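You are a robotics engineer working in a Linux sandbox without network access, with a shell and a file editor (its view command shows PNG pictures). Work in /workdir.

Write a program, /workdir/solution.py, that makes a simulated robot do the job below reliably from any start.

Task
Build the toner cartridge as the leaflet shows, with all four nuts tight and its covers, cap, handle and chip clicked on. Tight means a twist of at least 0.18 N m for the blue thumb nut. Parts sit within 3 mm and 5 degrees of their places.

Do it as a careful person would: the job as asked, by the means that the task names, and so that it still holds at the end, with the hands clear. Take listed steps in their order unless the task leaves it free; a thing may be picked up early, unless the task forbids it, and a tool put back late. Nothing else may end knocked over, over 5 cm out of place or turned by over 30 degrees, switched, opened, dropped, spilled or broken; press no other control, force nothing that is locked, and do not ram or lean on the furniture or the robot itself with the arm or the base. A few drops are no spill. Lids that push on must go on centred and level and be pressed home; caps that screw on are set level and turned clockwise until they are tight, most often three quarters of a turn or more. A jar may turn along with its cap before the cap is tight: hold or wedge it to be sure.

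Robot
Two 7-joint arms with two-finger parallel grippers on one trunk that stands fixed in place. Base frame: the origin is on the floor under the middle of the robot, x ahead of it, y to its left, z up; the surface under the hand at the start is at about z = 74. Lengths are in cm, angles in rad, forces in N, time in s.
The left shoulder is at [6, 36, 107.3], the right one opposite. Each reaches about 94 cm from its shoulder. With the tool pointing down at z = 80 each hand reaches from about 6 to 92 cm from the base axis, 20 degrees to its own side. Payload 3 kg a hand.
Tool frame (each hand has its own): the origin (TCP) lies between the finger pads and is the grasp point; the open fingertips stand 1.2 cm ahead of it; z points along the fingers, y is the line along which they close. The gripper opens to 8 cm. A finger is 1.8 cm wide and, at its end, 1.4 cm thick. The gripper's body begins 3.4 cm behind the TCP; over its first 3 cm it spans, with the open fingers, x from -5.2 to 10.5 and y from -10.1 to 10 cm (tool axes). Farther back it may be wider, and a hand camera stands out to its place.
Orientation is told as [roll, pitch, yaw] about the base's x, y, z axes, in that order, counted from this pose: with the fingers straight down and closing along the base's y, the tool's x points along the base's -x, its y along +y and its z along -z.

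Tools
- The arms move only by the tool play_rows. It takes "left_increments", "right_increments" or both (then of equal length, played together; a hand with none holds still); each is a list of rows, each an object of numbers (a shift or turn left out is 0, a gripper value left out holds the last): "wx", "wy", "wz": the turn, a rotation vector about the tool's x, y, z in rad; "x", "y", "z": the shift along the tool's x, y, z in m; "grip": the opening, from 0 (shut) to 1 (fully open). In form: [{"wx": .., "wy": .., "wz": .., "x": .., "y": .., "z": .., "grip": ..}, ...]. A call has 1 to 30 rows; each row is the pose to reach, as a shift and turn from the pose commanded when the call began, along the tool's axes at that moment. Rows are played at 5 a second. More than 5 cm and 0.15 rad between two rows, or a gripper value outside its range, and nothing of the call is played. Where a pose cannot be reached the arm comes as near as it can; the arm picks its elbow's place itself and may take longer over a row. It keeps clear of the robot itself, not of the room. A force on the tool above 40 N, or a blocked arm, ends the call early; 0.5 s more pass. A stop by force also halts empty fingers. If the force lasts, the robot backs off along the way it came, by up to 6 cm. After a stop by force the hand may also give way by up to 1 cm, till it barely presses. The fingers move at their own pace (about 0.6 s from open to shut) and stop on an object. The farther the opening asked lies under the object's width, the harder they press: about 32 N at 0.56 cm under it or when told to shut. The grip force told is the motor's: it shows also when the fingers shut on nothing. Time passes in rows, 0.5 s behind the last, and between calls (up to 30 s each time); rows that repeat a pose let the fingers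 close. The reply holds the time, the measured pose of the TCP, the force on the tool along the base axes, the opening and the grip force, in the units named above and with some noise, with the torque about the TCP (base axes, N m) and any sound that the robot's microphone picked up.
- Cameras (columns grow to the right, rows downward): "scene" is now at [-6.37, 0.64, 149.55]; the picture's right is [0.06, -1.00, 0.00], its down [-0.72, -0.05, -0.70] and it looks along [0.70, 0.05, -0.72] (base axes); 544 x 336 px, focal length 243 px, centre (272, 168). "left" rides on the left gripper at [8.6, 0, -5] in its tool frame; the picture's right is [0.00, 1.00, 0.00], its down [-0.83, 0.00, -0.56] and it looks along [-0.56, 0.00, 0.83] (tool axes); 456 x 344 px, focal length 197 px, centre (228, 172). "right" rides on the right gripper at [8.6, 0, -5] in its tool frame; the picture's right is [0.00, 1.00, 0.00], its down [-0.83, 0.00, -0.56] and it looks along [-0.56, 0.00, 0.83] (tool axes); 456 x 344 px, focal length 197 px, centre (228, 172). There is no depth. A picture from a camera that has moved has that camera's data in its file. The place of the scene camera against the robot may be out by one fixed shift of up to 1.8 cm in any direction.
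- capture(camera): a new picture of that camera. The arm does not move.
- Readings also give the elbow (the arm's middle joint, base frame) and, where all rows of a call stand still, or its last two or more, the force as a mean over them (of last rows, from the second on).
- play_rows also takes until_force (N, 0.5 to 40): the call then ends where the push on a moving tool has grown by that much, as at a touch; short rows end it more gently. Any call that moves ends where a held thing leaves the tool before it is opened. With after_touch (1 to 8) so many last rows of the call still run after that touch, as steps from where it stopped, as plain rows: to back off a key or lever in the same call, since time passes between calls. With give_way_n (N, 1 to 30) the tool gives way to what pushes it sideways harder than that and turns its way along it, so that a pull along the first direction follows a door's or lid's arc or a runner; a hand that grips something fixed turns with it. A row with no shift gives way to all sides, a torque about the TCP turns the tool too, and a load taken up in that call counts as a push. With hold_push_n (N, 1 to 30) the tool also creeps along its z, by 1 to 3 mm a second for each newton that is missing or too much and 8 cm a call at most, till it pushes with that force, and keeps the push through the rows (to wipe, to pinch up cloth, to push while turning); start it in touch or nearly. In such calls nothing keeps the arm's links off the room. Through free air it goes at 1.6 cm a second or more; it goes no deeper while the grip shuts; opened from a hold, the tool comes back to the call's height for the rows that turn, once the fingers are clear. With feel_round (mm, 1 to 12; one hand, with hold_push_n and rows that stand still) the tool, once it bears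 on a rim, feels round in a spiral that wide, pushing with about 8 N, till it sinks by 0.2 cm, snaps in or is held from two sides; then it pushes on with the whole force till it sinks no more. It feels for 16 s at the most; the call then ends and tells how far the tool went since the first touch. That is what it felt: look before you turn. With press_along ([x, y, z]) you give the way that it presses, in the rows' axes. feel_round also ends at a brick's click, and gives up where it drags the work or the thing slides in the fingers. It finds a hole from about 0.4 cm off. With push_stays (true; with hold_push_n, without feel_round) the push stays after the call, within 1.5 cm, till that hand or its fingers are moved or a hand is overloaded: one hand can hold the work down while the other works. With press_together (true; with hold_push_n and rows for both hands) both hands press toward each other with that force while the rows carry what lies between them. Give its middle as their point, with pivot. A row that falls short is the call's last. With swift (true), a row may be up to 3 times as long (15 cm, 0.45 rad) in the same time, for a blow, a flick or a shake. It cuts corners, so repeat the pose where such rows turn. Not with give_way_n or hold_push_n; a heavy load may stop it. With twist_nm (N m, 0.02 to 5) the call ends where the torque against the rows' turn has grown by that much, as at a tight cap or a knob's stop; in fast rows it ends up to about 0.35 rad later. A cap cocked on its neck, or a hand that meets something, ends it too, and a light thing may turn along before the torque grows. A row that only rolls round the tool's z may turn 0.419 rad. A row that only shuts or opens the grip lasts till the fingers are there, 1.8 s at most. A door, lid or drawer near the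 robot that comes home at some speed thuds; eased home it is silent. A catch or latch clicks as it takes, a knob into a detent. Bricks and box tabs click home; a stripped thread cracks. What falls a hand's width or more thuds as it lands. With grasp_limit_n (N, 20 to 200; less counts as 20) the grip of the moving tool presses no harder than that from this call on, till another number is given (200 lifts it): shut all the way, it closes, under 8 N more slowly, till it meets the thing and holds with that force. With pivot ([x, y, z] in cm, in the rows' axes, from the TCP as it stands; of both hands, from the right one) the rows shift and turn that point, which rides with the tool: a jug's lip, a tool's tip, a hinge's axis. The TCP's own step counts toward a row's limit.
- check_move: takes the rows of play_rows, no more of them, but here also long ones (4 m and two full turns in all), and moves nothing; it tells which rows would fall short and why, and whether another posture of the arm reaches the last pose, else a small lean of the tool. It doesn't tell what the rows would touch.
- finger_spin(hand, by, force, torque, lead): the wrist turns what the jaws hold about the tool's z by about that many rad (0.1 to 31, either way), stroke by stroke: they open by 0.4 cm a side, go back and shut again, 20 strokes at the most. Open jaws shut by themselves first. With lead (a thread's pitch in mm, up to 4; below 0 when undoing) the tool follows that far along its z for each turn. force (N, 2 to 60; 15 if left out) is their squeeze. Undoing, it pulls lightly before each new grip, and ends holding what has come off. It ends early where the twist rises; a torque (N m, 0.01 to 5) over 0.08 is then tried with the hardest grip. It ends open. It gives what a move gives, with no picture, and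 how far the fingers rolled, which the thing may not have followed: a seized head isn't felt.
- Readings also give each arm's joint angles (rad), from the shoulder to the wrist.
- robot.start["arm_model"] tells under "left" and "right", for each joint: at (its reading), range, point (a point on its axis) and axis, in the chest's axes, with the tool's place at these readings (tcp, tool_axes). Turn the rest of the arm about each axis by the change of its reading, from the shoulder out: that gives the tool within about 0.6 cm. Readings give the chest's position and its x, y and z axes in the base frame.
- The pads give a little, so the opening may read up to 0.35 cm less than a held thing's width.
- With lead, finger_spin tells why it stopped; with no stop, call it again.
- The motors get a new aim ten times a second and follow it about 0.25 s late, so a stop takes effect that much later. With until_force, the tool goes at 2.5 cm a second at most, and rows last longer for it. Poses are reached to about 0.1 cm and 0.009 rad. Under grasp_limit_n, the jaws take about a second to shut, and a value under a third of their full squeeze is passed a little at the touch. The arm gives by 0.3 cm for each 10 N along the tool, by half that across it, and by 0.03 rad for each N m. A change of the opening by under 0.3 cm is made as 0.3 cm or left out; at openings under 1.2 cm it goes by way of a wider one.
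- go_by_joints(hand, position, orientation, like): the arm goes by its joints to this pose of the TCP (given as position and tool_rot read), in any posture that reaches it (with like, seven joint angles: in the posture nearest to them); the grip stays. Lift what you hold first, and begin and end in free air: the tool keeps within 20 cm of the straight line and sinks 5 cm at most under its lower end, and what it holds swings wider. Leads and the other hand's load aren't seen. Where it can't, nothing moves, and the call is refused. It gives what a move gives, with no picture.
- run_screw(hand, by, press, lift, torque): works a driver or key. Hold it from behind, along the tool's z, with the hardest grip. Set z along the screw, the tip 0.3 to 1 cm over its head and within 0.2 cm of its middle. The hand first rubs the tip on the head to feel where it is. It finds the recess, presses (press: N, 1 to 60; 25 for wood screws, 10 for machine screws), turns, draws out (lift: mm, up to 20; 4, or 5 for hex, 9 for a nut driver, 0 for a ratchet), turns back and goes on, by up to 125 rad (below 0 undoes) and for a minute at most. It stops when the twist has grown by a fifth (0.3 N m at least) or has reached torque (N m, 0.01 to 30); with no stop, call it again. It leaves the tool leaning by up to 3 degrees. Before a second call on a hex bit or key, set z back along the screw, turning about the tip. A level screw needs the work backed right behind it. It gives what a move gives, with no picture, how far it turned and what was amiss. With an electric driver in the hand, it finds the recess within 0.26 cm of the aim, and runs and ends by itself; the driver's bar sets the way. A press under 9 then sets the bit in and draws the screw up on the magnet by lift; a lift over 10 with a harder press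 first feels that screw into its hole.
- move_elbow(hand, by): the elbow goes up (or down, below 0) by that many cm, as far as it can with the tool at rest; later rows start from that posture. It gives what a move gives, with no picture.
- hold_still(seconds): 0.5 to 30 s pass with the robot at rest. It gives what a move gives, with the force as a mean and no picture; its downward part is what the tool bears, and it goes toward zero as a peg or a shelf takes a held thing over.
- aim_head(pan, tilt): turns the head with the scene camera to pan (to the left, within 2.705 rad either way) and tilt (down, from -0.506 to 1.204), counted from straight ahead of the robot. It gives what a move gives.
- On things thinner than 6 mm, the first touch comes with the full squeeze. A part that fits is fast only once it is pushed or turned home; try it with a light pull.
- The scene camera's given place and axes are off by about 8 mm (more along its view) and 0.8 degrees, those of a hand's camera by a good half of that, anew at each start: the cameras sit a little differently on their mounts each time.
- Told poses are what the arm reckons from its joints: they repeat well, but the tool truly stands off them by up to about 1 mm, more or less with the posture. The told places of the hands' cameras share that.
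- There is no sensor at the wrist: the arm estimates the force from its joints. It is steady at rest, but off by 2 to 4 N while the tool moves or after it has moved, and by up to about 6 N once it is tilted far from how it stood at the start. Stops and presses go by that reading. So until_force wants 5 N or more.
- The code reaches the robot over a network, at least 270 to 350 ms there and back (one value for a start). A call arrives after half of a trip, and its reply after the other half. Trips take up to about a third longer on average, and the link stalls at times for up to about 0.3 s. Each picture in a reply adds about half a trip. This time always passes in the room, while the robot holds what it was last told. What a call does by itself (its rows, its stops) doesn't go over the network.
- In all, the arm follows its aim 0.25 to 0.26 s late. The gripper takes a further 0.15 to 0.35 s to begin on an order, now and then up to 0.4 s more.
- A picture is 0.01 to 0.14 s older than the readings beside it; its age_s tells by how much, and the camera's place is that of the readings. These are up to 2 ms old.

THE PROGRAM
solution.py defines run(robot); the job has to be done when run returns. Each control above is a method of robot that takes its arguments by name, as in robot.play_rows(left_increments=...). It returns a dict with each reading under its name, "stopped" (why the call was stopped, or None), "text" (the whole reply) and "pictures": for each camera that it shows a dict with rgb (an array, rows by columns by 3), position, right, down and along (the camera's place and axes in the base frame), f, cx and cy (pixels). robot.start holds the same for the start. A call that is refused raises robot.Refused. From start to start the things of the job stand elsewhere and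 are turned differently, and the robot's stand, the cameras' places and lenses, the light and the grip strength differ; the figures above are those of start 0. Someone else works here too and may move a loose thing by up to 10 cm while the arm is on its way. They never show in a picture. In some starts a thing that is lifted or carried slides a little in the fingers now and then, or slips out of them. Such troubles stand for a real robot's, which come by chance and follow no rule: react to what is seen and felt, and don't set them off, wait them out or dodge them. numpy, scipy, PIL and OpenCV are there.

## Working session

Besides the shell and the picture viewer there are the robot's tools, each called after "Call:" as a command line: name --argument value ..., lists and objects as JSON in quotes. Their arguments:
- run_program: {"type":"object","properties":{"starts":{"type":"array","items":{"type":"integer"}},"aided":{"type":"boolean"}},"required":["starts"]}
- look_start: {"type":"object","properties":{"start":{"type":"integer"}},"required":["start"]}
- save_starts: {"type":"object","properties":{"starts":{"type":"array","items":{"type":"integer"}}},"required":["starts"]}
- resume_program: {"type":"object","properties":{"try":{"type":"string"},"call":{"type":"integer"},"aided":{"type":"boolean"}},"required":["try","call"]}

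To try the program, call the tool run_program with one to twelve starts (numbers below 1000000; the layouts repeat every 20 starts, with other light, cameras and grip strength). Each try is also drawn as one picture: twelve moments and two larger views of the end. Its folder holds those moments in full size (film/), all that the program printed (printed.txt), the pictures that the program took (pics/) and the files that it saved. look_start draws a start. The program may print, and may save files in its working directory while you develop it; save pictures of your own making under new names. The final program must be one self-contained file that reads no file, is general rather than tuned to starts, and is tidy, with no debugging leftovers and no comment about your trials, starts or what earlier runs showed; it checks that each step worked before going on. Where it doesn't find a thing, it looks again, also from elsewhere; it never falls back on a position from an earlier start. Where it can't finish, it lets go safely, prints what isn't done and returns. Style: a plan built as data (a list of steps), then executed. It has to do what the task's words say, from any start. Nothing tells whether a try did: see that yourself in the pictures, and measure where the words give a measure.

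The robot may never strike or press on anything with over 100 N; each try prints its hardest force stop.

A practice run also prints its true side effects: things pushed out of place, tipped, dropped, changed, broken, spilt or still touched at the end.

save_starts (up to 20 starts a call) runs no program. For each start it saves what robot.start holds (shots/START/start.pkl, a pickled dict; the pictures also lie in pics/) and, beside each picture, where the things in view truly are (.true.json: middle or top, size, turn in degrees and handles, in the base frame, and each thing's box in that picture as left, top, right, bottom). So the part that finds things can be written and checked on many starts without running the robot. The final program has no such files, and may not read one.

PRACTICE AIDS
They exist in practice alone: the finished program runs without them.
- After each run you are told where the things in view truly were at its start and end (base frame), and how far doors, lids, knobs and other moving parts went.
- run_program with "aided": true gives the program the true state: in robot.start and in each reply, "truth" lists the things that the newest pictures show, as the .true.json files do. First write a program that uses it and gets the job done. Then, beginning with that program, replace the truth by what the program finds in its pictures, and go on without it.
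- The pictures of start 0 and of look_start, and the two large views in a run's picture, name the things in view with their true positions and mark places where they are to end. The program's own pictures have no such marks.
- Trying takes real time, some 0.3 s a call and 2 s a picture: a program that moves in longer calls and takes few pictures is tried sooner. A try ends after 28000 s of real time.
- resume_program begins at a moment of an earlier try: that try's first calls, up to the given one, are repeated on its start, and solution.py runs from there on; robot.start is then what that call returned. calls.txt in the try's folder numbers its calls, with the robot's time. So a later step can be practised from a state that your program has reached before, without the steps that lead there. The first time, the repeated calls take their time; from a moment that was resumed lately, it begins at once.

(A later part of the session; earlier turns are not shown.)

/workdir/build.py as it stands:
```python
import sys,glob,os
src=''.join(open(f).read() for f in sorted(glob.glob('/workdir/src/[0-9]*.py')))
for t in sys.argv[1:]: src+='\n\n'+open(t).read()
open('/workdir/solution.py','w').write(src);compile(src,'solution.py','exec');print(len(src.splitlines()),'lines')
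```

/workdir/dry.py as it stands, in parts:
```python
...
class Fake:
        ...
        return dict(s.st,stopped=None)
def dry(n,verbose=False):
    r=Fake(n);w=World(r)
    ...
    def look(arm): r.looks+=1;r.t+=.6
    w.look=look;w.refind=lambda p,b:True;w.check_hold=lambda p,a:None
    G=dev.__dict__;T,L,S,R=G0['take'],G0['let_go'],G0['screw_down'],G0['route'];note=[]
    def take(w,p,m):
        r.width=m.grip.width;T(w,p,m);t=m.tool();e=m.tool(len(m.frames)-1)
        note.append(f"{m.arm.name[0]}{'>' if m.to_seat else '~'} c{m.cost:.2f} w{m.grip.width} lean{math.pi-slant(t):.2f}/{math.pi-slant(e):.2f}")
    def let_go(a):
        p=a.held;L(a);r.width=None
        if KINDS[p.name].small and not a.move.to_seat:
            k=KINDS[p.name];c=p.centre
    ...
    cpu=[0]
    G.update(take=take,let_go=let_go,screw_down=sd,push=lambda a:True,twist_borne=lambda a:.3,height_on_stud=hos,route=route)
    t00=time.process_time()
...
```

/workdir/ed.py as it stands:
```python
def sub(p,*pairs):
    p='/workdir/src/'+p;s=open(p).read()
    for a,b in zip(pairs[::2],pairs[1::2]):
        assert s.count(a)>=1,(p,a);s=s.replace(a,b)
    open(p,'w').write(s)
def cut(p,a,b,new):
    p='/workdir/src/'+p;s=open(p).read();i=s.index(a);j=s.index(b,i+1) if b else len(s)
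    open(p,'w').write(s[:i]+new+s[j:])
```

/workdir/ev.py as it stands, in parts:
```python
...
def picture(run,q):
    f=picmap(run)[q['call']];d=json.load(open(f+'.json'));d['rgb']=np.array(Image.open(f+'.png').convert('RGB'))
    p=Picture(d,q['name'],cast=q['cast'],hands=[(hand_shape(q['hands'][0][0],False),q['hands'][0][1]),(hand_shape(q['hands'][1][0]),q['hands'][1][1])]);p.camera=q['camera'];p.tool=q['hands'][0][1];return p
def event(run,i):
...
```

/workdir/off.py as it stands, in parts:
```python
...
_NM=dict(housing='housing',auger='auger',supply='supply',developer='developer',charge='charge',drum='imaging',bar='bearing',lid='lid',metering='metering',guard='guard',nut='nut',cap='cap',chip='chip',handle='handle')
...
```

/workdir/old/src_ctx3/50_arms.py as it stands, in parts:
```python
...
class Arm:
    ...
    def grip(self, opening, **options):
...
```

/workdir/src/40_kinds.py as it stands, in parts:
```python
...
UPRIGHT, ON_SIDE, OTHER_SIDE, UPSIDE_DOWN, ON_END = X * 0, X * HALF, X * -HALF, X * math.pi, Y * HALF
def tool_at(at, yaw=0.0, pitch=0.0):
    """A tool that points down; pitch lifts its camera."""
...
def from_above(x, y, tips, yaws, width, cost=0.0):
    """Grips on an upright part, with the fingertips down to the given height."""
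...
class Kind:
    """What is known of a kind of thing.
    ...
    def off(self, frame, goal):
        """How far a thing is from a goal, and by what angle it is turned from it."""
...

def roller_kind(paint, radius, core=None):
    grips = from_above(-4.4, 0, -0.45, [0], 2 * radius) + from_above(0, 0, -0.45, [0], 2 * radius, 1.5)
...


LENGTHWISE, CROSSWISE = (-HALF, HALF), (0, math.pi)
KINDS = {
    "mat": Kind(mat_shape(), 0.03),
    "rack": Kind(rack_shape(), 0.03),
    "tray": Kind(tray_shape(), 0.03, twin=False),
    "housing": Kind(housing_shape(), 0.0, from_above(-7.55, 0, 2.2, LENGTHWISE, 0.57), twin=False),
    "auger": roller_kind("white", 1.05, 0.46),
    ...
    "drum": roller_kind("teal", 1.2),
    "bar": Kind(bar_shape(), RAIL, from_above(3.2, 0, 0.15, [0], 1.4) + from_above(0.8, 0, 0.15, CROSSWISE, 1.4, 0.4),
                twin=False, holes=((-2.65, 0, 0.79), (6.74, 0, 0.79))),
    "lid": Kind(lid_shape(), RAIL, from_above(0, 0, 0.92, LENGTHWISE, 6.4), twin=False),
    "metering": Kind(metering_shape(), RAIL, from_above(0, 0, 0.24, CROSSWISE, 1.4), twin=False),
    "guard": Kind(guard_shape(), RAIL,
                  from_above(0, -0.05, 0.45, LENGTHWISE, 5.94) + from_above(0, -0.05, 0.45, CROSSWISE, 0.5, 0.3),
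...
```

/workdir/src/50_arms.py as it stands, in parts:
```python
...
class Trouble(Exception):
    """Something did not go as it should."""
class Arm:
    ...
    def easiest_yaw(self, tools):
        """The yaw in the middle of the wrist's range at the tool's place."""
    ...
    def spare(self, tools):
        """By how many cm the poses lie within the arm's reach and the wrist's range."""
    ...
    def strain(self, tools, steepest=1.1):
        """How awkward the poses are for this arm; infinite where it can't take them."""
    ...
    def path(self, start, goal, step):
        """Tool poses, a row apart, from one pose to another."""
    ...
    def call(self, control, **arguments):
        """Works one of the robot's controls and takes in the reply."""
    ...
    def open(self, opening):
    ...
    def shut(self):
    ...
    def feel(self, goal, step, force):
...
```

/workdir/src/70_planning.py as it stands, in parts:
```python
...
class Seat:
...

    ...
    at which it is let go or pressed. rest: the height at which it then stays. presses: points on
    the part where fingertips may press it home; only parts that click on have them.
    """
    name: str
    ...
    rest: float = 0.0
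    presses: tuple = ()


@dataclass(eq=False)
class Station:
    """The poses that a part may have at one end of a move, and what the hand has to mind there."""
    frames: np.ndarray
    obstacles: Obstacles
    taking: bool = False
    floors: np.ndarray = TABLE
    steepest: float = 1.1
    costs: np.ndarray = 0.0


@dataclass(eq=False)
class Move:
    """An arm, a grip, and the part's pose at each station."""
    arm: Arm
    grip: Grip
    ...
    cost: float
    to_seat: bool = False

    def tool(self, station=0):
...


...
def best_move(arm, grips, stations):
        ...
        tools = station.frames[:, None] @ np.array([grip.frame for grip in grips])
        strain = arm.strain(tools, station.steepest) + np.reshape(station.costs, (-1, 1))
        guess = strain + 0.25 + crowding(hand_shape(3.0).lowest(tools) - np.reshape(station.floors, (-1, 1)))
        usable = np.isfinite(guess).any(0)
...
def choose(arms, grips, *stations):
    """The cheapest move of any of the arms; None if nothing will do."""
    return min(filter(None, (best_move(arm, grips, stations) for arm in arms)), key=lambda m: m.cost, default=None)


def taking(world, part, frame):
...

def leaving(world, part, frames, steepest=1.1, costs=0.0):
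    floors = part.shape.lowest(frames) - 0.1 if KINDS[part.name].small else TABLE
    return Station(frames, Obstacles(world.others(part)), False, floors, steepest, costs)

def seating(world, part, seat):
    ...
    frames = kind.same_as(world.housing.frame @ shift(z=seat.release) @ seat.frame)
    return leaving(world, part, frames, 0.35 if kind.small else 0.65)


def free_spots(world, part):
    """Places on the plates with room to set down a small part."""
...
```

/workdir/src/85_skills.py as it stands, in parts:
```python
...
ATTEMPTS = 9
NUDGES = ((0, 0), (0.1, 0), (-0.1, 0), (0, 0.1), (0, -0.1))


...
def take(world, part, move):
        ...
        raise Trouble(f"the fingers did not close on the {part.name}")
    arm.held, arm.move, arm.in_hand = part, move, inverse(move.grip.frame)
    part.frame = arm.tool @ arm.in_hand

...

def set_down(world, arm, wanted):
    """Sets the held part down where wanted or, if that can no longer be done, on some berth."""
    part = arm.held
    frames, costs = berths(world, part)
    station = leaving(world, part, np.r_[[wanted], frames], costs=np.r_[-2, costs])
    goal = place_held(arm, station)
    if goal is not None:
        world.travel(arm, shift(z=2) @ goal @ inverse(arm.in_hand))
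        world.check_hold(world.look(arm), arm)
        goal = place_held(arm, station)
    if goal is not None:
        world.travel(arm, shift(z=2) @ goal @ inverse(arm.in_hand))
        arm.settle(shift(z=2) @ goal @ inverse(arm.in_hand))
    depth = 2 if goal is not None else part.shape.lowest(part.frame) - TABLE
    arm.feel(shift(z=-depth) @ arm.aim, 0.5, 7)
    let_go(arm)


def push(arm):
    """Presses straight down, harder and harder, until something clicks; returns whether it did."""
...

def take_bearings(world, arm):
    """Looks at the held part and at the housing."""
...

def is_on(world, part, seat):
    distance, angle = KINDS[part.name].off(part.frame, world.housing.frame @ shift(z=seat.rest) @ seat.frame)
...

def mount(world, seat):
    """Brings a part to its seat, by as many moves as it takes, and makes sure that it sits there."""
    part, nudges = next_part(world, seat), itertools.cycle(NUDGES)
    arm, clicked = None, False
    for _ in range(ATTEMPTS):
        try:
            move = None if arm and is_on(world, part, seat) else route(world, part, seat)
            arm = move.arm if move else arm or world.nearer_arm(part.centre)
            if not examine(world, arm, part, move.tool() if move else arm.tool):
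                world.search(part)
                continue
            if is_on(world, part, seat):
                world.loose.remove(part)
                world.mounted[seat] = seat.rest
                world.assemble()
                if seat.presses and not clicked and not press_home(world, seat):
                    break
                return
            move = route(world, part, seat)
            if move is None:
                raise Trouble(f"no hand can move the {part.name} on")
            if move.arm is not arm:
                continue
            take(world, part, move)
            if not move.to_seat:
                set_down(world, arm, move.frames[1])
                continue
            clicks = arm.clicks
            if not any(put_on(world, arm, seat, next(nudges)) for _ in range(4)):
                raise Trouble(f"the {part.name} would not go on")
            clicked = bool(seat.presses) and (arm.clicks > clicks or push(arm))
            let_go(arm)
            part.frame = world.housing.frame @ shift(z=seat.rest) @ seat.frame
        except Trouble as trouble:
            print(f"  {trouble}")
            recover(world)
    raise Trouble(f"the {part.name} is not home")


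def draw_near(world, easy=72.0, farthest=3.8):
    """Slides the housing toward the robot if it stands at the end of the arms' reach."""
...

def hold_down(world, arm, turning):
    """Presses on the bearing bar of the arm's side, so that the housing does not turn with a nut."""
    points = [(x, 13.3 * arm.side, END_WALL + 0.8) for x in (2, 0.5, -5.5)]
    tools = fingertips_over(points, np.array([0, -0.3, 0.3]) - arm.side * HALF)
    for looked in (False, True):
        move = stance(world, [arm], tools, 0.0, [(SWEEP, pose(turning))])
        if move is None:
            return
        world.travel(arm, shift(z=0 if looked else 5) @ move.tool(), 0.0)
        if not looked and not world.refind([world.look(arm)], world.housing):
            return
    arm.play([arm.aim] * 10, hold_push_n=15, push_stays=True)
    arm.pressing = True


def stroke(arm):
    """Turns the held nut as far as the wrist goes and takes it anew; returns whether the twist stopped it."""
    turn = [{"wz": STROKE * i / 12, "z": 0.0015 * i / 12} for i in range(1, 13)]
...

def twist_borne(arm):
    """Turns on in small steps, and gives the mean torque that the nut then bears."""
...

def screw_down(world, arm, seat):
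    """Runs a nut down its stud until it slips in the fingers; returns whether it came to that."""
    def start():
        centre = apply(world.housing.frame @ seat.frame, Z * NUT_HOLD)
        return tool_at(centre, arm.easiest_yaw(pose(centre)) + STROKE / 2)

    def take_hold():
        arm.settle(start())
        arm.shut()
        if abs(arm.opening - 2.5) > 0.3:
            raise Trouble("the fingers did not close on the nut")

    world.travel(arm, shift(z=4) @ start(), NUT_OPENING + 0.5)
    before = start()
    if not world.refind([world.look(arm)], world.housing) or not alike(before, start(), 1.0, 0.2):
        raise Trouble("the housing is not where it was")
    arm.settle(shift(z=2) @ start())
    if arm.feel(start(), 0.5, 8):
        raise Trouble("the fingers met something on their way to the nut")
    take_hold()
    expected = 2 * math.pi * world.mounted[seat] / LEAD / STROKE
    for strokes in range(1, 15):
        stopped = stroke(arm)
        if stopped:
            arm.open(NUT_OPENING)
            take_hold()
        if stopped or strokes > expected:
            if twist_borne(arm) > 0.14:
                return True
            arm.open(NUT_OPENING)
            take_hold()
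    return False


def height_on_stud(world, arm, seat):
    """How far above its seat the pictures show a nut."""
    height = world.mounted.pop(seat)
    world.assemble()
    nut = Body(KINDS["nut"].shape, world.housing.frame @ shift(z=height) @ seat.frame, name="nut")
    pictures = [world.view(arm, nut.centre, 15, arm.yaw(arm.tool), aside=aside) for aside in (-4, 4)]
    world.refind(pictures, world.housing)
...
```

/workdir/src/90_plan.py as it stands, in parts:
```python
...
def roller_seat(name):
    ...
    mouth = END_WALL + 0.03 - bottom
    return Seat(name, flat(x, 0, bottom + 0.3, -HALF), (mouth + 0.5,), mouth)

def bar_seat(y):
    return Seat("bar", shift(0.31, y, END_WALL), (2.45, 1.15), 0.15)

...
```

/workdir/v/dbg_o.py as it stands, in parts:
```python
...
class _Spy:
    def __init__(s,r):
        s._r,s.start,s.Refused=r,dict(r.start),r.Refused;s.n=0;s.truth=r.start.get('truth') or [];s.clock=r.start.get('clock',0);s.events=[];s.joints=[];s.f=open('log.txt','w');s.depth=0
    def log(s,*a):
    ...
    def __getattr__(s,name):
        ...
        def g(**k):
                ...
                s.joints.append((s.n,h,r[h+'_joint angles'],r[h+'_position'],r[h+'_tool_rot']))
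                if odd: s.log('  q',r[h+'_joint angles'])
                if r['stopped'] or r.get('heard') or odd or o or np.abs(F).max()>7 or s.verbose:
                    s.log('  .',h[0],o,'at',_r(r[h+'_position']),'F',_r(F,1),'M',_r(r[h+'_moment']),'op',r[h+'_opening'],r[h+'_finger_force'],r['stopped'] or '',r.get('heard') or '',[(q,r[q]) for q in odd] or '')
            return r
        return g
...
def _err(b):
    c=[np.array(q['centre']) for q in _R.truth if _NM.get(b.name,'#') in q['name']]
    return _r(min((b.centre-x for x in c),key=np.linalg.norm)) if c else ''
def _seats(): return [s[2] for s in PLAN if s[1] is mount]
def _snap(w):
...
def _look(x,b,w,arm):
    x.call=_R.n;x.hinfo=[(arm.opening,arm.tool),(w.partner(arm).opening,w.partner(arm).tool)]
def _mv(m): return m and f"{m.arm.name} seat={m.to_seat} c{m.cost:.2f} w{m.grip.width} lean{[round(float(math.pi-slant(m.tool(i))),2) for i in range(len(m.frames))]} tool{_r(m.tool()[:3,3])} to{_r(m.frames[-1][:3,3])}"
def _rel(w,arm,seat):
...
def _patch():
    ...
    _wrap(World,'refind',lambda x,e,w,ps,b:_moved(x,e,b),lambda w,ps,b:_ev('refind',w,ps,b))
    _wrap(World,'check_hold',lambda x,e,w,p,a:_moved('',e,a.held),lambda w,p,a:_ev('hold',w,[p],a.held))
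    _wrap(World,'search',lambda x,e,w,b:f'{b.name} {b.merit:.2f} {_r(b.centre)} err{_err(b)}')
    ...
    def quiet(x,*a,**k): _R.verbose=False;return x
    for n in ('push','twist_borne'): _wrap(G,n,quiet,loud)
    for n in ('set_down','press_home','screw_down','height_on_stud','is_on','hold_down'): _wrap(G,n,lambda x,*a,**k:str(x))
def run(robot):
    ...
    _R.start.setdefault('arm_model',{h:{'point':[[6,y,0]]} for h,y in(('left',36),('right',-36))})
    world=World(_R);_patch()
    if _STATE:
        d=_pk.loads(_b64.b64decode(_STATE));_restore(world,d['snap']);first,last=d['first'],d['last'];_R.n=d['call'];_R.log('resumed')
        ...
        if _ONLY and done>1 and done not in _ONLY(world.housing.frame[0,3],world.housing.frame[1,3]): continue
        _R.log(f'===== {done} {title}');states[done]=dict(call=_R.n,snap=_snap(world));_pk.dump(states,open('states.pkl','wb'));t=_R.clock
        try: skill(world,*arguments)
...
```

```bash
cd /workdir; cat > v/e3.py <<'EOF'
import sys;sys.path.insert(0,'/workdir')
from ed import *
# ---- kinds
cut('40_kinds.py','def roller_kind','LENGTHWISE, CROSSWISE','''def spare_grips(xs, tips, width):
    """Grips across a long part, for when the usual ones can't be had."""
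    return [grip for x in xs for grip in from_above(x, 0, tips, [0], width, 1.5 + 0.1 * abs(x) + 0.5 * (x > 0))]


def roller_kind(paint, radius, core=None):
    grips = from_above(-4.4, 0, -0.45, [0], 2 * radius) + spare_grips((-9, -7, -2, 0, 4, 8), -0.45, 2 * radius)
    return Kind(roller_shape(paint, radius, core), 2.6 - (core or radius), grips, round_axis=0)


''')
sub('40_kinds.py','''from_above(3.2, 0, 0.15, [0], 1.4) + from_above(0.8, 0, 0.15, CROSSWISE, 1.4, 0.4),
''','''from_above(3.2, 0, 0.15, [0], 1.4) + from_above(0.8, 0, 0.15, CROSSWISE, 1.4, 0.4)
                + spare_grips((-5.5, 5.2), 0.15, 1.4),
''','''from_above(0, 0, 0.24, CROSSWISE, 1.4), twin=False)''','''from_above(0, 0, 0.24, CROSSWISE, 1.4)
                     + spare_grips((-9.5, -3.5, 3.5, 9.5), 0.24, 1.4), twin=False)''')
# ---- planning
sub('70_planning.py','''    """The poses that a part may have at one end of a move, and what the hand has to mind there."""
''','''    """The poses that a part may have at one end of a move, and what the hand has to mind there.

    facing: how much it matters that the hand's camera is on the robot's side.
    """
''','''    costs: np.ndarray = 0.0


@dataclass(eq=False)
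class Move:
    """An arm, a grip, and the part's pose at each station."""''','''    costs: np.ndarray = 0.0
    facing: float = 0.0


@dataclass(eq=False)
class Move:
    """An arm, a grip, and the part's pose at each station; seated: the last in the housing's frame, if it is a seat."""''',
'    to_seat: bool = False\n','    seated: np.ndarray = None\n',
'''        strain = arm.strain(tools, station.steepest) + np.reshape(station.costs, (-1, 1))
''','''        strain = (arm.strain(tools, station.steepest) + np.reshape(station.costs, (-1, 1))
                  + station.facing * (1 + tools[..., 0, 0]))
''','''def leaving(world, part, frames, steepest=1.1, costs=0.0):''','''def leaving(world, part, frames, costs=0.0, steepest=1.1, facing=0.0):''',
'False, floors, steepest, costs)','False, floors, steepest, costs, facing)',
'return leaving(world, part, frames, 0.35 if kind.small else 0.65)','return leaving(world, part, frames, steepest=0.35 if kind.small else 0.65, facing=0.3)')
cut('70_planning.py','def free_spots',None,'''def spots_on(plate, border):
    """Places all over a plate, in its frame."""
    return grid(*[spaced(border - size, size - border, 2.5) for size in plate.shape.corners.max(0)[:2]], [PLATE])


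def small_berths(world, part, upright=True):
    """Poses in which a small part can be set down in order to be taken anew, and what each costs.

    It may be let go a little tilted, and falls upright; or it is laid with its top toward the
    robot, where there is room for the hand to lean that sets it up.
    """
    spots = np.concatenate([apply(plate.frame, spots_on(plate, 2)) for plate in world.plates])
    points = Obstacles(world.others(part)).points
    room = cKDTree(points[points[:, 2] > TABLE + PLATE + 0.45, :2]).query(spots[:, :2])[0] - part.shape.radius
    merit = np.minimum(room, 6) - 0.1 * np.linalg.norm(spots - part.centre, axis=1)
    chosen = []
    for spot in spots[room > 1.5][np.argsort(-merit[room > 1.5])]:
        if len(chosen) < 8 and all(math.dist(spot, other) > 5 for other in chosen):
            chosen.append(spot)
    tilts = [UPRIGHT] + [axis * angle for axis, angle in ((X, 0.26), (X, 0.13), (Y, 0.26)) for axis in (axis, -axis)]
    if upright:
        turns = [(yaw, tilt, tilt) for yaw in np.arange(12) * math.pi / 6 for tilt in tilts]
    else:
        turns = [(yaw - side * HALF, X * side * HALF + tilt, tilt)
                 for yaw in (-0.3, 0, 0.3) for side in (-1, 1) for tilt in tilts[:3]]
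    lying = np.array([flat(0, 0, 0.1, yaw) @ KINDS[part.name].lying(rest) for yaw, rest, _ in turns])
    frames = pose(np.reshape(chosen, (-1, 1, 3))) @ lying
    costs = [1.5 * np.linalg.norm(tilt) for *_, tilt in turns] + 0.15 * RANDOM.random(frames.shape[:2])
    return frames.reshape(-1, 4, 4), costs.ravel()


def long_berths(world, part):
    """Poses in which a long part lies steady on one of the plates, clear of all else, and what each costs."""
    lying = KINDS[part.name].lying(UPRIGHT)
    length, width = apply(lying, part.shape.corners).max(0)[:2]
    sole = grid(spaced(-0.85 * length, 0.85 * length, 0.4), [-0.6 * width, 0.6 * width], [0])
    around = grid(spaced(-length - 1, length + 1, 0.6), spaced(-width - 1, width + 1, 0.7), [0])
    quarters = (sole[:, None, :2] * grid([-1, 1], [-1, 1]) > [0.3 * length, 0]).all(2)
    frames = []
    for plate in world.plates:
        boxes = plate.shape.boxes
        places = (pose(spots_on(plate, 1) * [1, 1, 0])[:, None] @ spin(np.outer(range(4), Z * HALF))).reshape(-1, 4, 4)
        under, near = (points @ places[:, :3, :3].transpose(0, 2, 1) + places[:, None, :3, 3] for points in (sole, around))
        heights, nearby = ((((points[..., None, :2] > boxes[:, 0, :2]) & (points[..., None, :2] < boxes[:, 1, :2])).all(-1)
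                            * boxes[:, 1, 2]).max(-1) for points in (under, near))
        places[:, 2, 3] = nearby.max(1) + 0.1
        steady = ((heights > nearby.max(1, keepdims=True) - 0.05) @ quarters).all(1)
        things = cKDTree(apply(inverse(plate.frame), Obstacles(world.others(part, plate)).points)[:, :2])
        clear = things.query(near[steady][..., :2], distance_upper_bound=0.6)[0].min(1, initial=np.inf) > 0.6
        frames += list(plate.frame @ places[steady][clear] @ lying)
    frames = np.reshape(frames, (-1, 4, 4))
    return frames, 0.01 * apart(frames, part.frame)[0]


def berths(world, part):
    return small_berths(world, part) if KINDS[part.name].small else long_berths(world, part)


def onward(world, kind, frames, home):
    """For each pose of a part, the least that it would cost to bring it from there to its seat."""
    grips, costs = np.array([grip.frame for grip in kind.grips]), np.array([grip.cost for grip in kind.grips])
    return np.min([(arm.strain(frames[:, None] @ grips) + arm.strain(home.frames[:, None] @ grips, home.steepest).min(0)
                    + costs).min(1, initial=np.inf) for arm in world.arms], axis=0)


def route(world, part, seat):
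    """The next move of a part: to its seat if one hold will do, else to a berth from which it can go on."""
    kind, home, here = KINDS[part.name], seating(world, part, seat), taking(world, part, part.frame)
    direct = choose(world.arms, kind.grips, here, home)
    if direct:
        direct.seated = inverse(world.housing.frame) @ direct.frames[1]
        return direct
    frames, costs = berths(world, part)
    if not kind.small:
        costs = costs + onward(world, kind, frames, home)
    for _ in range(8):
        move = choose(world.arms, kind.grips, here, leaving(world, part, frames, costs))
        if not move:
            break
        left = flat(*move.frames[1][:3, 3], heading(move.frames[1])) if kind.small else move.frames[1]
        if choose(world.arms, kind.grips, taking(world, part, shift(z=-0.1) @ left), home):
            return move
        other = ~alike(frames, move.frames[1], 1.5, 4 if kind.small else 1)
        frames, costs = frames[other], costs[other]
    if not kind.small:
        return None
    frames, costs = small_berths(world, part, upright=False)
    return choose(world.arms, kind.grips, here, leaving(world, part, frames, costs + 5 * alike(frames, part.frame, 4, 0.6)))
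''')
sub('70_planning.py','''    """The cheapest move of any of the arms; None if nothing will do."""
''','''    """The cheapest move of any of the arms; None if nothing will do."""
    if not all(len(station.frames) for station in stations):
        return None
''')
# ---- skills
sub('85_skills.py','NUDGES = ((0, 0), (0.1, 0), (-0.1, 0), (0, 0.1), (0, -0.1))\n','',
'''    arm.held, arm.move, arm.in_hand = part, move, inverse(move.grip.frame)
''','''    missed_by = twist(inverse(arm.tool) @ tool) * [1, 0, 1, 0, 1, 0]
    arm.held, arm.move, arm.in_hand = part, move, untwist(missed_by) @ inverse(move.grip.frame)
''')
cut('85_skills.py','def set_down(','def push(','''def set_down(world, arm, wanted):
    """Sets the held part down where wanted or, if that can no longer be done, on some berth."""
    part = arm.held
    for looked in (False, True):
        goal = place_held(arm, leaving(world, part, wanted[None]))
        if goal is None:
            goal = place_held(arm, leaving(world, part, *berths(world, part)))
        if goal is None:
            break
        world.travel(arm, shift(z=2) @ goal @ inverse(arm.in_hand))
        if not looked:
            world.check_hold(world.look(arm), arm)
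    arm.feel(shift(z=TABLE - part.shape.lowest(part.frame)) @ arm.aim if goal is None else goal @ inverse(arm.in_hand),
             0.5, 7)
    let_go(arm)


''')
cut('85_skills.py','def take_bearings','def is_on(','''def over_seat(world, arm, seat, height):
    """The pose of the tool that holds its part at this height over the seat."""
    return world.housing.frame @ shift(z=height - seat.release) @ arm.move.seated @ inverse(arm.in_hand)


def bring_over(world, arm, seat):
    """Carries the held part over its seat, and sees how it sits in the fingers and where the housing is."""
    part, taken = arm.held, arm.in_hand
    world.park(world.partner(arm))
    for _ in range(3):
        world.travel(arm, over_seat(world, arm, seat, seat.stops[0] + 2.5))
        picture = world.look(arm)
        world.check_hold(picture, arm)
        if not alike(arm.in_hand, taken, 0.35, 0.08):
            goal = place_held(arm, seating(world, part, seat))
            if goal is None:
                raise Trouble(f"the {part.name} can't be mounted as it is held")
            arm.move.seated, taken = inverse(world.housing.frame) @ goal, arm.in_hand
        elif world.track(picture, world.housing):
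            return
        else:
            world.oversee(arm)
    world.travel(arm, over_seat(world, arm, seat, seat.stops[0] + 2.5))


def line_up(world, arm, seat, height):
    """Brings the held part to this height, right over its seat."""
    for _ in range(3):
        arm.settle(over_seat(world, arm, seat, height), 1.0)
        picture = world.look(arm)
        world.check_hold(picture, arm, in_the_clear=False)
        world.track(picture, world.housing)
        if alike(arm.tool, over_seat(world, arm, seat, height), 0.15, 0.015):
            break
    arm.settle(over_seat(world, arm, seat, height), 1.0)


def put_on(world, arm, seat):
    """Lines the held part up over its seat and lowers it; returns whether it went all the way."""
    part, kind = arm.held, KINDS[seat.name]
    bring_over(world, arm, seat)
    for height, below in zip(seat.stops, seat.stops[1:] + (seat.release,)):
        line_up(world, arm, seat, height)
        goal, before = over_seat(world, arm, seat, below), arm.in_hand
        stopped = arm.feel(goal, 0.3, 7)
        if seat.feels and (arm.tool[2, 3] - goal[2, 3] > 0.28 or stopped and not kind.small):
            arm.press(8, feel_round=4)
        if not kind.small:
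            world.check_hold(world.look(arm), arm)
        short = part.centre[2] - apply(goal @ before, part.shape.middle)[2]
        if short > 0.3 or kind.off(before, arm.in_hand)[1] > 0.04:
            arm.go([(shift(z=seat.stops[0] + 1 - below) @ arm.tool, 1.0)])
            world.oversee(arm)
            return False
    return True


''')
cut('85_skills.py','def mount(','def draw_near','''def mount(world, seat):
    """Brings a part to its seat, by as many moves as it takes, and makes sure that it sits there."""
    part, arm, clicked = next_part(world, seat), None, False
    for _ in range(ATTEMPTS):
        try:
            move = None if arm and is_on(world, part, seat) else route(world, part, seat)
            arm = move.arm if move else arm or world.nearer_arm(part.centre)
            if not examine(world, arm, part, move.tool() if move else arm.tool):
                world.search(part)
                continue
            if is_on(world, part, seat):
                break
            move = route(world, part, seat)
            if move is None:
                raise Trouble(f"no hand can move the {part.name} on")
            if move.arm is not arm:
                continue
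            take(world, part, move)
            if move.seated is None:
                set_down(world, arm, move.frames[1])
                continue
            clicks = arm.clicks
            if not any(put_on(world, arm, seat) for _ in range(3)):
                raise Trouble(f"the {part.name} would not go on")
            clicked = bool(seat.presses) and (arm.clicks > clicks or push(arm))
            let_go(arm)
            part.frame = world.housing.frame @ shift(z=seat.rest) @ seat.frame
        except Trouble as trouble:
            print(f"  {trouble}")
            recover(world)
    else:
        raise Trouble(f"the {part.name} is not home")
    world.loose.remove(part)
    world.mounted[seat] = seat.rest
    world.assemble()
    if seat.presses and not clicked and not press_home(world, seat):
        raise Trouble(f"the {part.name} did not click")


''')
cut('85_skills.py','def hold_down(','def stroke(','''def hold_down(world, arm, turning):
    """Presses on the bearing bar of the arm's side, so that the housing does not turn with a nut."""
    points = [(x, 13.3 * arm.side, END_WALL + 0.8) for x in (2, 0.5, -5.5)]
    tools = fingertips_over(points, np.array([0, -0.3, 0.3]) - arm.side * HALF)
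    move = stance(world, [arm], tools, 0.0, [(SWEEP, pose(turning))])
    if move:
        world.travel(arm, shift(z=4) @ move.tool(), 0.0)
        if not world.track(world.look(arm), world.housing):
            raise Trouble("the housing is not where it was")
        tool = world.housing.frame @ move.grip.frame
        arm.go([(shift(z=0.4) @ tool, 1.5)])
        arm.pressing = True
        arm.feel(shift(z=-0.9) @ tool, 0.25, 7)
        arm.press(15, push_stays=True)


''')
cut('85_skills.py','def twist_borne',None,'''def screw_down(world, arm, seat):
    """Runs a nut down its stud and pulls it tight; returns whether it came to that."""
    def start():
        centre = apply(world.housing.frame @ seat.frame, Z * NUT_HOLD)
        return tool_at(centre, arm.easiest_yaw(pose(centre)) + STROKE / 2)

    world.travel(arm, shift(z=4) @ start(), NUT_OPENING + 0.5)
    if not world.track(world.look(arm), world.housing):
        raise Trouble("the housing is not where it was")
    arm.settle(shift(z=2) @ start())
    if arm.feel(start(), 0.5, 8):
        raise Trouble("the fingers met something on their way to the nut")
    arm.settle(start())
    arm.shut()
    if abs(arm.opening - 2.5) > 0.3:
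        raise Trouble("the fingers did not close on the nut")
    for _ in range(2 + int(2 * math.pi * world.mounted[seat] / LEAD / STROKE)):
        if stroke(arm):
            break
    arm.open(NUT_OPENING)
    arm.settle(start())
    for _ in range(1):
        reply = arm.call("finger_spin", hand=arm.name, by=6, force=60, torque=0.25, lead=10 * LEAD)
        arm.aim = arm.tool
    return True


def height_on_stud(world, arm, seat):
    """How far above its seat the hand's camera sees a nut."""
    picture, heights = world.look(arm), np.arange(-0.1, 1.0, 0.03)
    world.track(picture, world.housing)
    frames = world.housing.frame @ pose(np.outer(heights, Z)) @ seat.frame
    world.mounted[seat] = max(heights[rating([picture], KINDS["nut"].shape, frames).argmax()], 0.0)
    world.assemble()
    return world.mounted[seat]


def tighten(world, seat):
    """Screws down the nut that waits on this stud, while the other hand holds the housing."""
    for _ in range(4):
        stud = apply(world.housing.frame @ seat.frame, Z * NUT_HOLD)
        arms = sorted(world.arms, key=lambda arm: -arm.side * seat.frame[1, 3])
        arm = next((arm for arm in arms if arm.spare(tool_at(stud)) > 0.3), None)
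        if arm is None:
            break
        try:
            other = world.partner(arm)
            if arm is arms[0] and not other.pressing:
                world.park(arm)
                hold_down(world, other, stud)
            if arm is not arms[0] or not other.pressing:
                world.park(other)
            try:
                tight = screw_down(world, arm, seat)
            finally:
                arm.open(NUT_OPENING)
                arm.back_off(4)
            if height_on_stud(world, arm, seat) < 0.3 and tight:
                return
        except Trouble as trouble:
            print(f"  {trouble}")
            recover(world)
            world.park(world.partner(arm))
            world.oversee(arm)
    raise Trouble("the nut is not tight")
''')
sub('70_planning.py','''    the part where fingertips may press it home; only parts that click on have them.
''','''    the part where fingertips may press it home; only parts that click on have them. feels: whether
    it may feel round for its place when it comes down on a rim.
''','    presses: tuple = ()\n','    presses: tuple = ()\n    feels: bool = True\n')
sub('90_plan.py','(mouth + 0.5,), mouth)','(mouth + 0.5,), mouth, feels=False)','(2.45, 1.15), 0.15)','(2.45, 1.15), 0.15, feels=False)')
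EOF
python3 v/e3.py
python3 - <<'EOF'
s=open('/workdir/dry.py').read()
s=s.replace("'>' if m.to_seat else '~'","'>' if m.seated is not None else '~'").replace("and not a.move.to_seat","and a.move.seated is None")
s=s.replace("w.check_hold=lambda p,a:None","w.check_hold=lambda p,a,in_the_clear=0:None;w.track=lambda p,b:True")
s=s.replace("twist_borne=lambda a:.3,","")
s=s.replace("def dry(n,","    def finger_spin(s,**k): s.t+=8;s.st[k['hand']+'_opening']=3.3;return dict(s.st,stopped=None,text='')\ndef dry(n,")
open('/workdir/dry.py','w').write(s)
EOF
export OMP_NUM_THREADS=1 OPENBLAS_NUM_THREADS=1; ls v/world*; (python3 dry.py 28 20 21 22 24 > v/d1.txt 2>&1 &  python3 dry.py 243 25 26 27 29 > v/d2.txt 2>&1; wait); cat v/d1.txt v/d2.txt | cut -c1-200
```

```text
v/world20.pkl
v/world21.pkl
v/world22.pkl
v/world24.pkl
v/world243.pkl
v/world25.pkl
v/world26.pkl
v/world27.pkl
v/world28.pkl
v/world29.pkl
28 set the housing within reach: 19s cpu 0.6 ['l~ c0.39 w0.57 lean0.00/0.00']
28 lay in the auger: 28s cpu 0.2 ['l> c1.67 w2.1 lean0.00/0.00']
28 lay in the supply roller: 28s cpu 0.2 ['l> c1.58 w1.6 lean0.00/0.10']
28 lay in the developer roller: 28s cpu 0.2 ['l> c1.17 w2.0 lean0.00/0.00']
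28 lay in the charge roller: 28s cpu 0.2 ['l> c1.60 w1.3 lean0.00/0.10']
28 lay in the drum: 28s cpu 0.2 ['l> c1.37 w2.4 lean0.00/0.00']
  no hand can move the bar on
  no hand can move the bar on
  no hand can move the bar on
  no hand can move the bar on
  no hand can move the bar on
  no hand can move the bar on
  no hand can move the bar on
  no hand can move the bar on
  no hand can move the bar on
28 put on the left bearing bar FAILED the bar is not home []
28 put on the right bearing bar: 28s cpu 0.2 ['r> c1.11 w1.4 lean0.10/0.10']
28 click on the hopper lid: 28s cpu 0.2 ['r> c1.54 w6.4 lean0.00/0.00']
28 put on the metering bar: 33s cpu 0.2 ['r> c3.60 w1.4 lean0.20/0.20']
28 put on nut 1: 24s cpu 0.3 ['r> c0.74 w2.6 lean0.00/0.00']
28 put on nut 2: 23s cpu 0.3 ['r> c0.49 w2.6 lean0.00/0.00']
28 put on nut 3: 27s cpu 0.3 ['l> c0.49 w2.6 lean0.00/0.00']
28 put on nut 4: 24s cpu 0.3 ['l> c0.51 w2.6 lean0.00/0.00']
28 tighten nut 1: 91s cpu 0.1 ['r held']
28 tighten nut 2: 76s cpu 0.0 ['r held']
28 tighten nut 3: 94s cpu 0.1 ['l held']
28 tighten nut 4: 76s cpu 0.0 ['l held']
28 click on the drum guard: 64s cpu 0.7 ['r~ c2.36 w5.94 lean0.00/0.00', 'l> c1.58 w5.94 lean0.20/0.20']
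28 click on the chip: 44s cpu 0.7 ['l~ c4.48 w2.58 lean0.79/0.53', 'l> c1.37 w2.58 lean0.00/0.00']
28 click on the handle: 46s cpu 0.6 ['l~ c3.03 w7.16 lean0.79/0.53', 'l> c0.60 w7.16 lean0.00/0.00']
28 click on the cap: 23s cpu 0.3 ['l> c0.92 w2.58 lean0.00/0.00']
28 total 905 calls 332 looks 142 cpu 8 route 4
  no hand can move the chip on
  no hand can move the chip on
  no hand can move the chip on
  no hand can move the chip on
  no hand can move the chip on
  no hand can move the chip on
  no hand can move the chip on
  no hand can move the chip on
  no hand can move the chip on
20 click on the chip FAILED the chip is not home []
20 click on the handle: 47s cpu 0.6 ['l~ c3.54 w7.16 lean0.79/0.53', 'l> c0.68 w7.16 lean0.00/0.00']
20 total 847 calls 304 looks 137 cpu 11 route 7
21 click on the chip: 69s cpu 1.6 ['r~ c2.60 w2.58 lean0.13/0.13', 'r~ c4.38 w2.58 lean0.79/0.53', 'r> c1.59 w2.58 lean0.00/0.00']
21 click on the handle: 65s cpu 3.4 ['r~ c2.38 w7.16 lean0.00/0.00', 'r~ c3.04 w7.16 lean0.39/0.92', 'r> c0.70 w7.16 lean0.00/0.00']
21 total 921 calls 338 looks 136 cpu 9 route 5
22 put on the left bearing bar: 64s cpu 0.8 ['r~ c5.16 w1.4 lean0.20/0.20', 'l> c3.09 w1.4 lean0.00/0.00']
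22 click on the chip: 68s cpu 1.1 ['l~ c1.18 w2.58 lean0.00/0.00', 'l~ c4.52 w2.58 lean0.79/0.53', 'l> c1.47 w2.58 lean0.00/0.00']
22 total 900 calls 327 looks 133 cpu 6 route 2
24 click on the chip: 48s cpu 0.7 ['l~ c4.49 w2.58 lean0.79/0.53', 'l> c1.37 w2.58 lean0.00/0.00']
24 total 828 calls 298 looks 125 cpu 5 route 2
243 set the housing within reach: 0s cpu 0.0 []
243 lay in the auger: 29s cpu 0.2 ['l> c1.70 w2.1 lean0.00/0.00']
243 lay in the supply roller: 28s cpu 0.2 ['l> c1.61 w1.6 lean0.00/0.10']
243 lay in the developer roller: 27s cpu 0.2 ['l> c1.20 w2.0 lean0.00/0.00']
243 lay in the charge roller: 28s cpu 0.2 ['l> c1.62 w1.3 lean0.00/0.10']
243 lay in the drum: 28s cpu 0.2 ['l> c1.40 w2.4 lean0.00/0.00']
243 put on the left bearing bar: 34s cpu 0.2 ['r> c3.48 w1.4 lean0.10/0.10']
243 put on the right bearing bar: 30s cpu 0.2 ['r> c1.02 w1.4 lean0.10/0.10']
243 click on the hopper lid: 28s cpu 0.2 ['r> c1.22 w6.4 lean0.00/0.00']
243 put on the metering bar: 32s cpu 0.3 ['r> c2.81 w1.4 lean0.00/0.00']
243 put on nut 1: 24s cpu 0.4 ['r> c0.53 w2.6 lean0.00/0.00']
243 put on nut 2: 23s cpu 0.3 ['r> c0.52 w2.6 lean0.00/0.00']
243 put on nut 3: 23s cpu 0.3 ['r> c0.62 w2.6 lean0.00/0.00']
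243 put on nut 4: 28s cpu 0.3 ['l> c0.46 w2.6 lean0.00/0.00']
243 tighten nut 1: 91s cpu 0.1 ['r held']
243 tighten nut 2: 76s cpu 0.0 ['r held']
243 tighten nut 3: 93s cpu 0.1 ['l held']
243 tighten nut 4: 76s cpu 0.0 ['l held']
243 click on the drum guard: 32s cpu 0.2 ['r> c1.68 w5.94 lean0.20/0.20']
243 click on the chip: 52s cpu 0.8 ['r~ c4.39 w2.58 lean0.79/0.53', 'r> c1.46 w2.58 lean0.00/0.00']
243 click on the handle: 48s cpu 0.9 ['r~ c2.88 w7.16 lean0.39/0.92', 'r> c0.70 w7.16 lean0.00/0.00']
243 click on the cap: 23s cpu 0.3 ['r> c0.91 w2.58 lean0.00/0.00']
243 total 853 calls 308 looks 128 cpu 6 route 2
25 put on the left bearing bar: 59s cpu 0.5 ['r~ c5.02 w1.4 lean0.20/0.20', 'l> c0.94 w1.4 lean0.00/0.00']
  no hand can move the bar on
  no hand can move the bar on
  no hand can move the bar on
  no hand can move the bar on
  no hand can move the bar on
  no hand can move the bar on
  no hand can move the bar on
  no hand can move the bar on
  no hand can move the bar on
25 put on the right bearing bar FAILED the bar is not home []
25 put on nut 3: 47s cpu 3.7 ['l~ c2.73 w2.6 lean0.05/0.65', 'l> c0.56 w2.6 lean0.00/0.00']
25 click on the chip: 56s cpu 0.7 ['l~ c4.39 w2.58 lean0.79/0.53', 'l> c1.49 w2.58 lean0.00/0.00']
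25 total 896 calls 327 looks 140 cpu 10 route 6
26 click on the chip: 54s cpu 0.8 ['r~ c4.61 w2.58 lean0.79/0.53', 'r> c1.35 w2.58 lean0.00/0.00']
26 click on the handle: 46s cpu 0.9 ['r~ c3.02 w7.16 lean0.52/0.92', 'r> c0.61 w7.16 lean0.00/0.00']
26 total 884 calls 319 looks 130 cpu 7 route 3
27 click on the chip: 43s cpu 0.7 ['r~ c4.30 w2.58 lean0.79/0.53', 'r> c1.36 w2.58 lean0.00/0.00']
27 click on the handle: 48s cpu 0.6 ['r~ c3.17 w7.16 lean0.79/0.53', 'r> c0.70 w7.16 lean0.00/0.00']
27 total 871 calls 317 looks 130 cpu 6 route 2
29 click on the chip FAILED the chip is not home ['l~ c2.08 w2.58 lean0.15/0.13', 'l~ c1.23 w2.58 lean0.00/0.00', 'l~ c1.25 w2.58 lean0.00/0.00', 'l~ c1.22 w2.58 lean0.00/0.00', 'l~ c1.23 w2.58 lean0.
29 click on the handle: 49s cpu 0.9 ['l~ c2.94 w7.16 lean0.52/0.92', 'l> c0.63 w7.16 lean0.00/0.00']
29 total 975 calls 384 looks 148 cpu 9 route 5
```

```bash
cd /workdir; python3 - <<'EOF'
s=open('dbg.py').read()
s=s.replace("s.f=open('log.txt','w');s.depth=0","s.f=open('log.txt','w');s.depth=0;s.t0=_time.time()")
s=s.replace("""                if odd: s.log('  q',r[h+'_joint angles'])
""","""                if odd: s.log('  q',r[h+'_joint angles'])
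                if 'feel_round' in k or name=='finger_spin':
                    s.log('  TEXT',{q:v for q,v in r.items() if q not in('text','pictures','truth') and not q.startswith(('left_','right_','chest','head pan'))});print(r['text'],file=open(f'text{s.n}.txt','w'))
""")
s=s.replace("x.call=_R.n;","x.call=_R.n;x.name=arm.name;")
s=s.replace("seat={m.to_seat}","seat={m.seated is not None}")
s=s.replace("""    _wrap(World,'check_hold',lambda x,e,w,p,a:_moved('',e,a.held),lambda w,p,a:_ev('hold',w,[p],a.held))""",
"""    _wrap(World,'check_hold',lambda x,e,w,p,a,**k:_moved('',e,a.held),lambda w,p,a,**k:_ev('hold',w,[p],a.held))
    _wrap(World,'track',lambda x,e,w,p,b:_moved(x,e,b),lambda w,p,b:_ev('track',w,[p],b))
    _wrap(World,'oversee',lambda *a:'')""")
s=s.replace("for n in ('push','twist_borne'): _wrap(G,n,quiet,loud)","for n in ('push',): _wrap(G,n,quiet,loud)")
s=s.replace("_R.log(f'===== {done} {title}')","_R.log(f'===== {done} {title} (wall {_time.time()-_R.t0:.0f} cpu {_time.process_time():.0f})')")
s=s.replace("    world=World(_R);_patch()\n","""    _R.start.setdefault('pictures',{})
    for h in('left','right'): _R.start['pictures'].setdefault(h,dict(right=X,down=Y,along=Z,position=X))
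    world=World(_R);_patch()
    if '_extra' in globals(): _extra(world)
""")
s=s.replace("""    c=[np.array(q['centre']) for q in _R.truth if _NM.get(b.name,'#') in q['name']]
    return _r(min((b.centre-x for x in c),key=np.linalg.norm)) if c else ''""","""    c=[np.array(q['centre']) for q in _R.truth if _NM.get(b.name,'#') in q['name']]
    m=apply(b.frame,KINDS[b.name].shape.middle) if b.name in KINDS else b.centre
    return _r(min((m-x for x in c),key=np.linalg.norm)) if c else ''""")
open('dbg.py','w').write(s)
s=open('ev.py').read()
s=s.replace("p=Picture(d,q['name'],cast=q['cast'],hands=[(hand_shape(q['hands'][0][0],False),q['hands'][0][1]),(hand_shape(q['hands'][1][0]),q['hands'][1][1])]);p.camera=q['camera'];","p=Picture(d,q['camera'],q['cast'],[(hand_shape(q['hands'][0][0],False),q['hands'][0][1]),(hand_shape(q['hands'][1][0]),q['hands'][1][1])]);p.name=q['name'];")
open('ev.py','w').write(s)
EOF
cat only.sh; cat > only.sh <<'EOF'
#!/bin/bash
# only.sh "<expr of x,y -> steps>" [extra debug file]
cd /workdir; sed "s/^_ONLY = None/_ONLY = lambda x,y: $1/" dbg.py > v/dbg_o.py; python3 build.py v/dbg_o.py $2
EOF
cat > v/x_stop.py <<'EOF'
PLAN=PLAN[:1]
EOF
./only.sh "()" v/x_stop.py
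```

```text
#!/bin/bash
cd /workdir; sed "s/^_ONLY = None/_ONLY = lambda x,y: $1/" dbg.py > v/dbg_o.py; python3 build.py v/dbg_o.py
2119 lines
```

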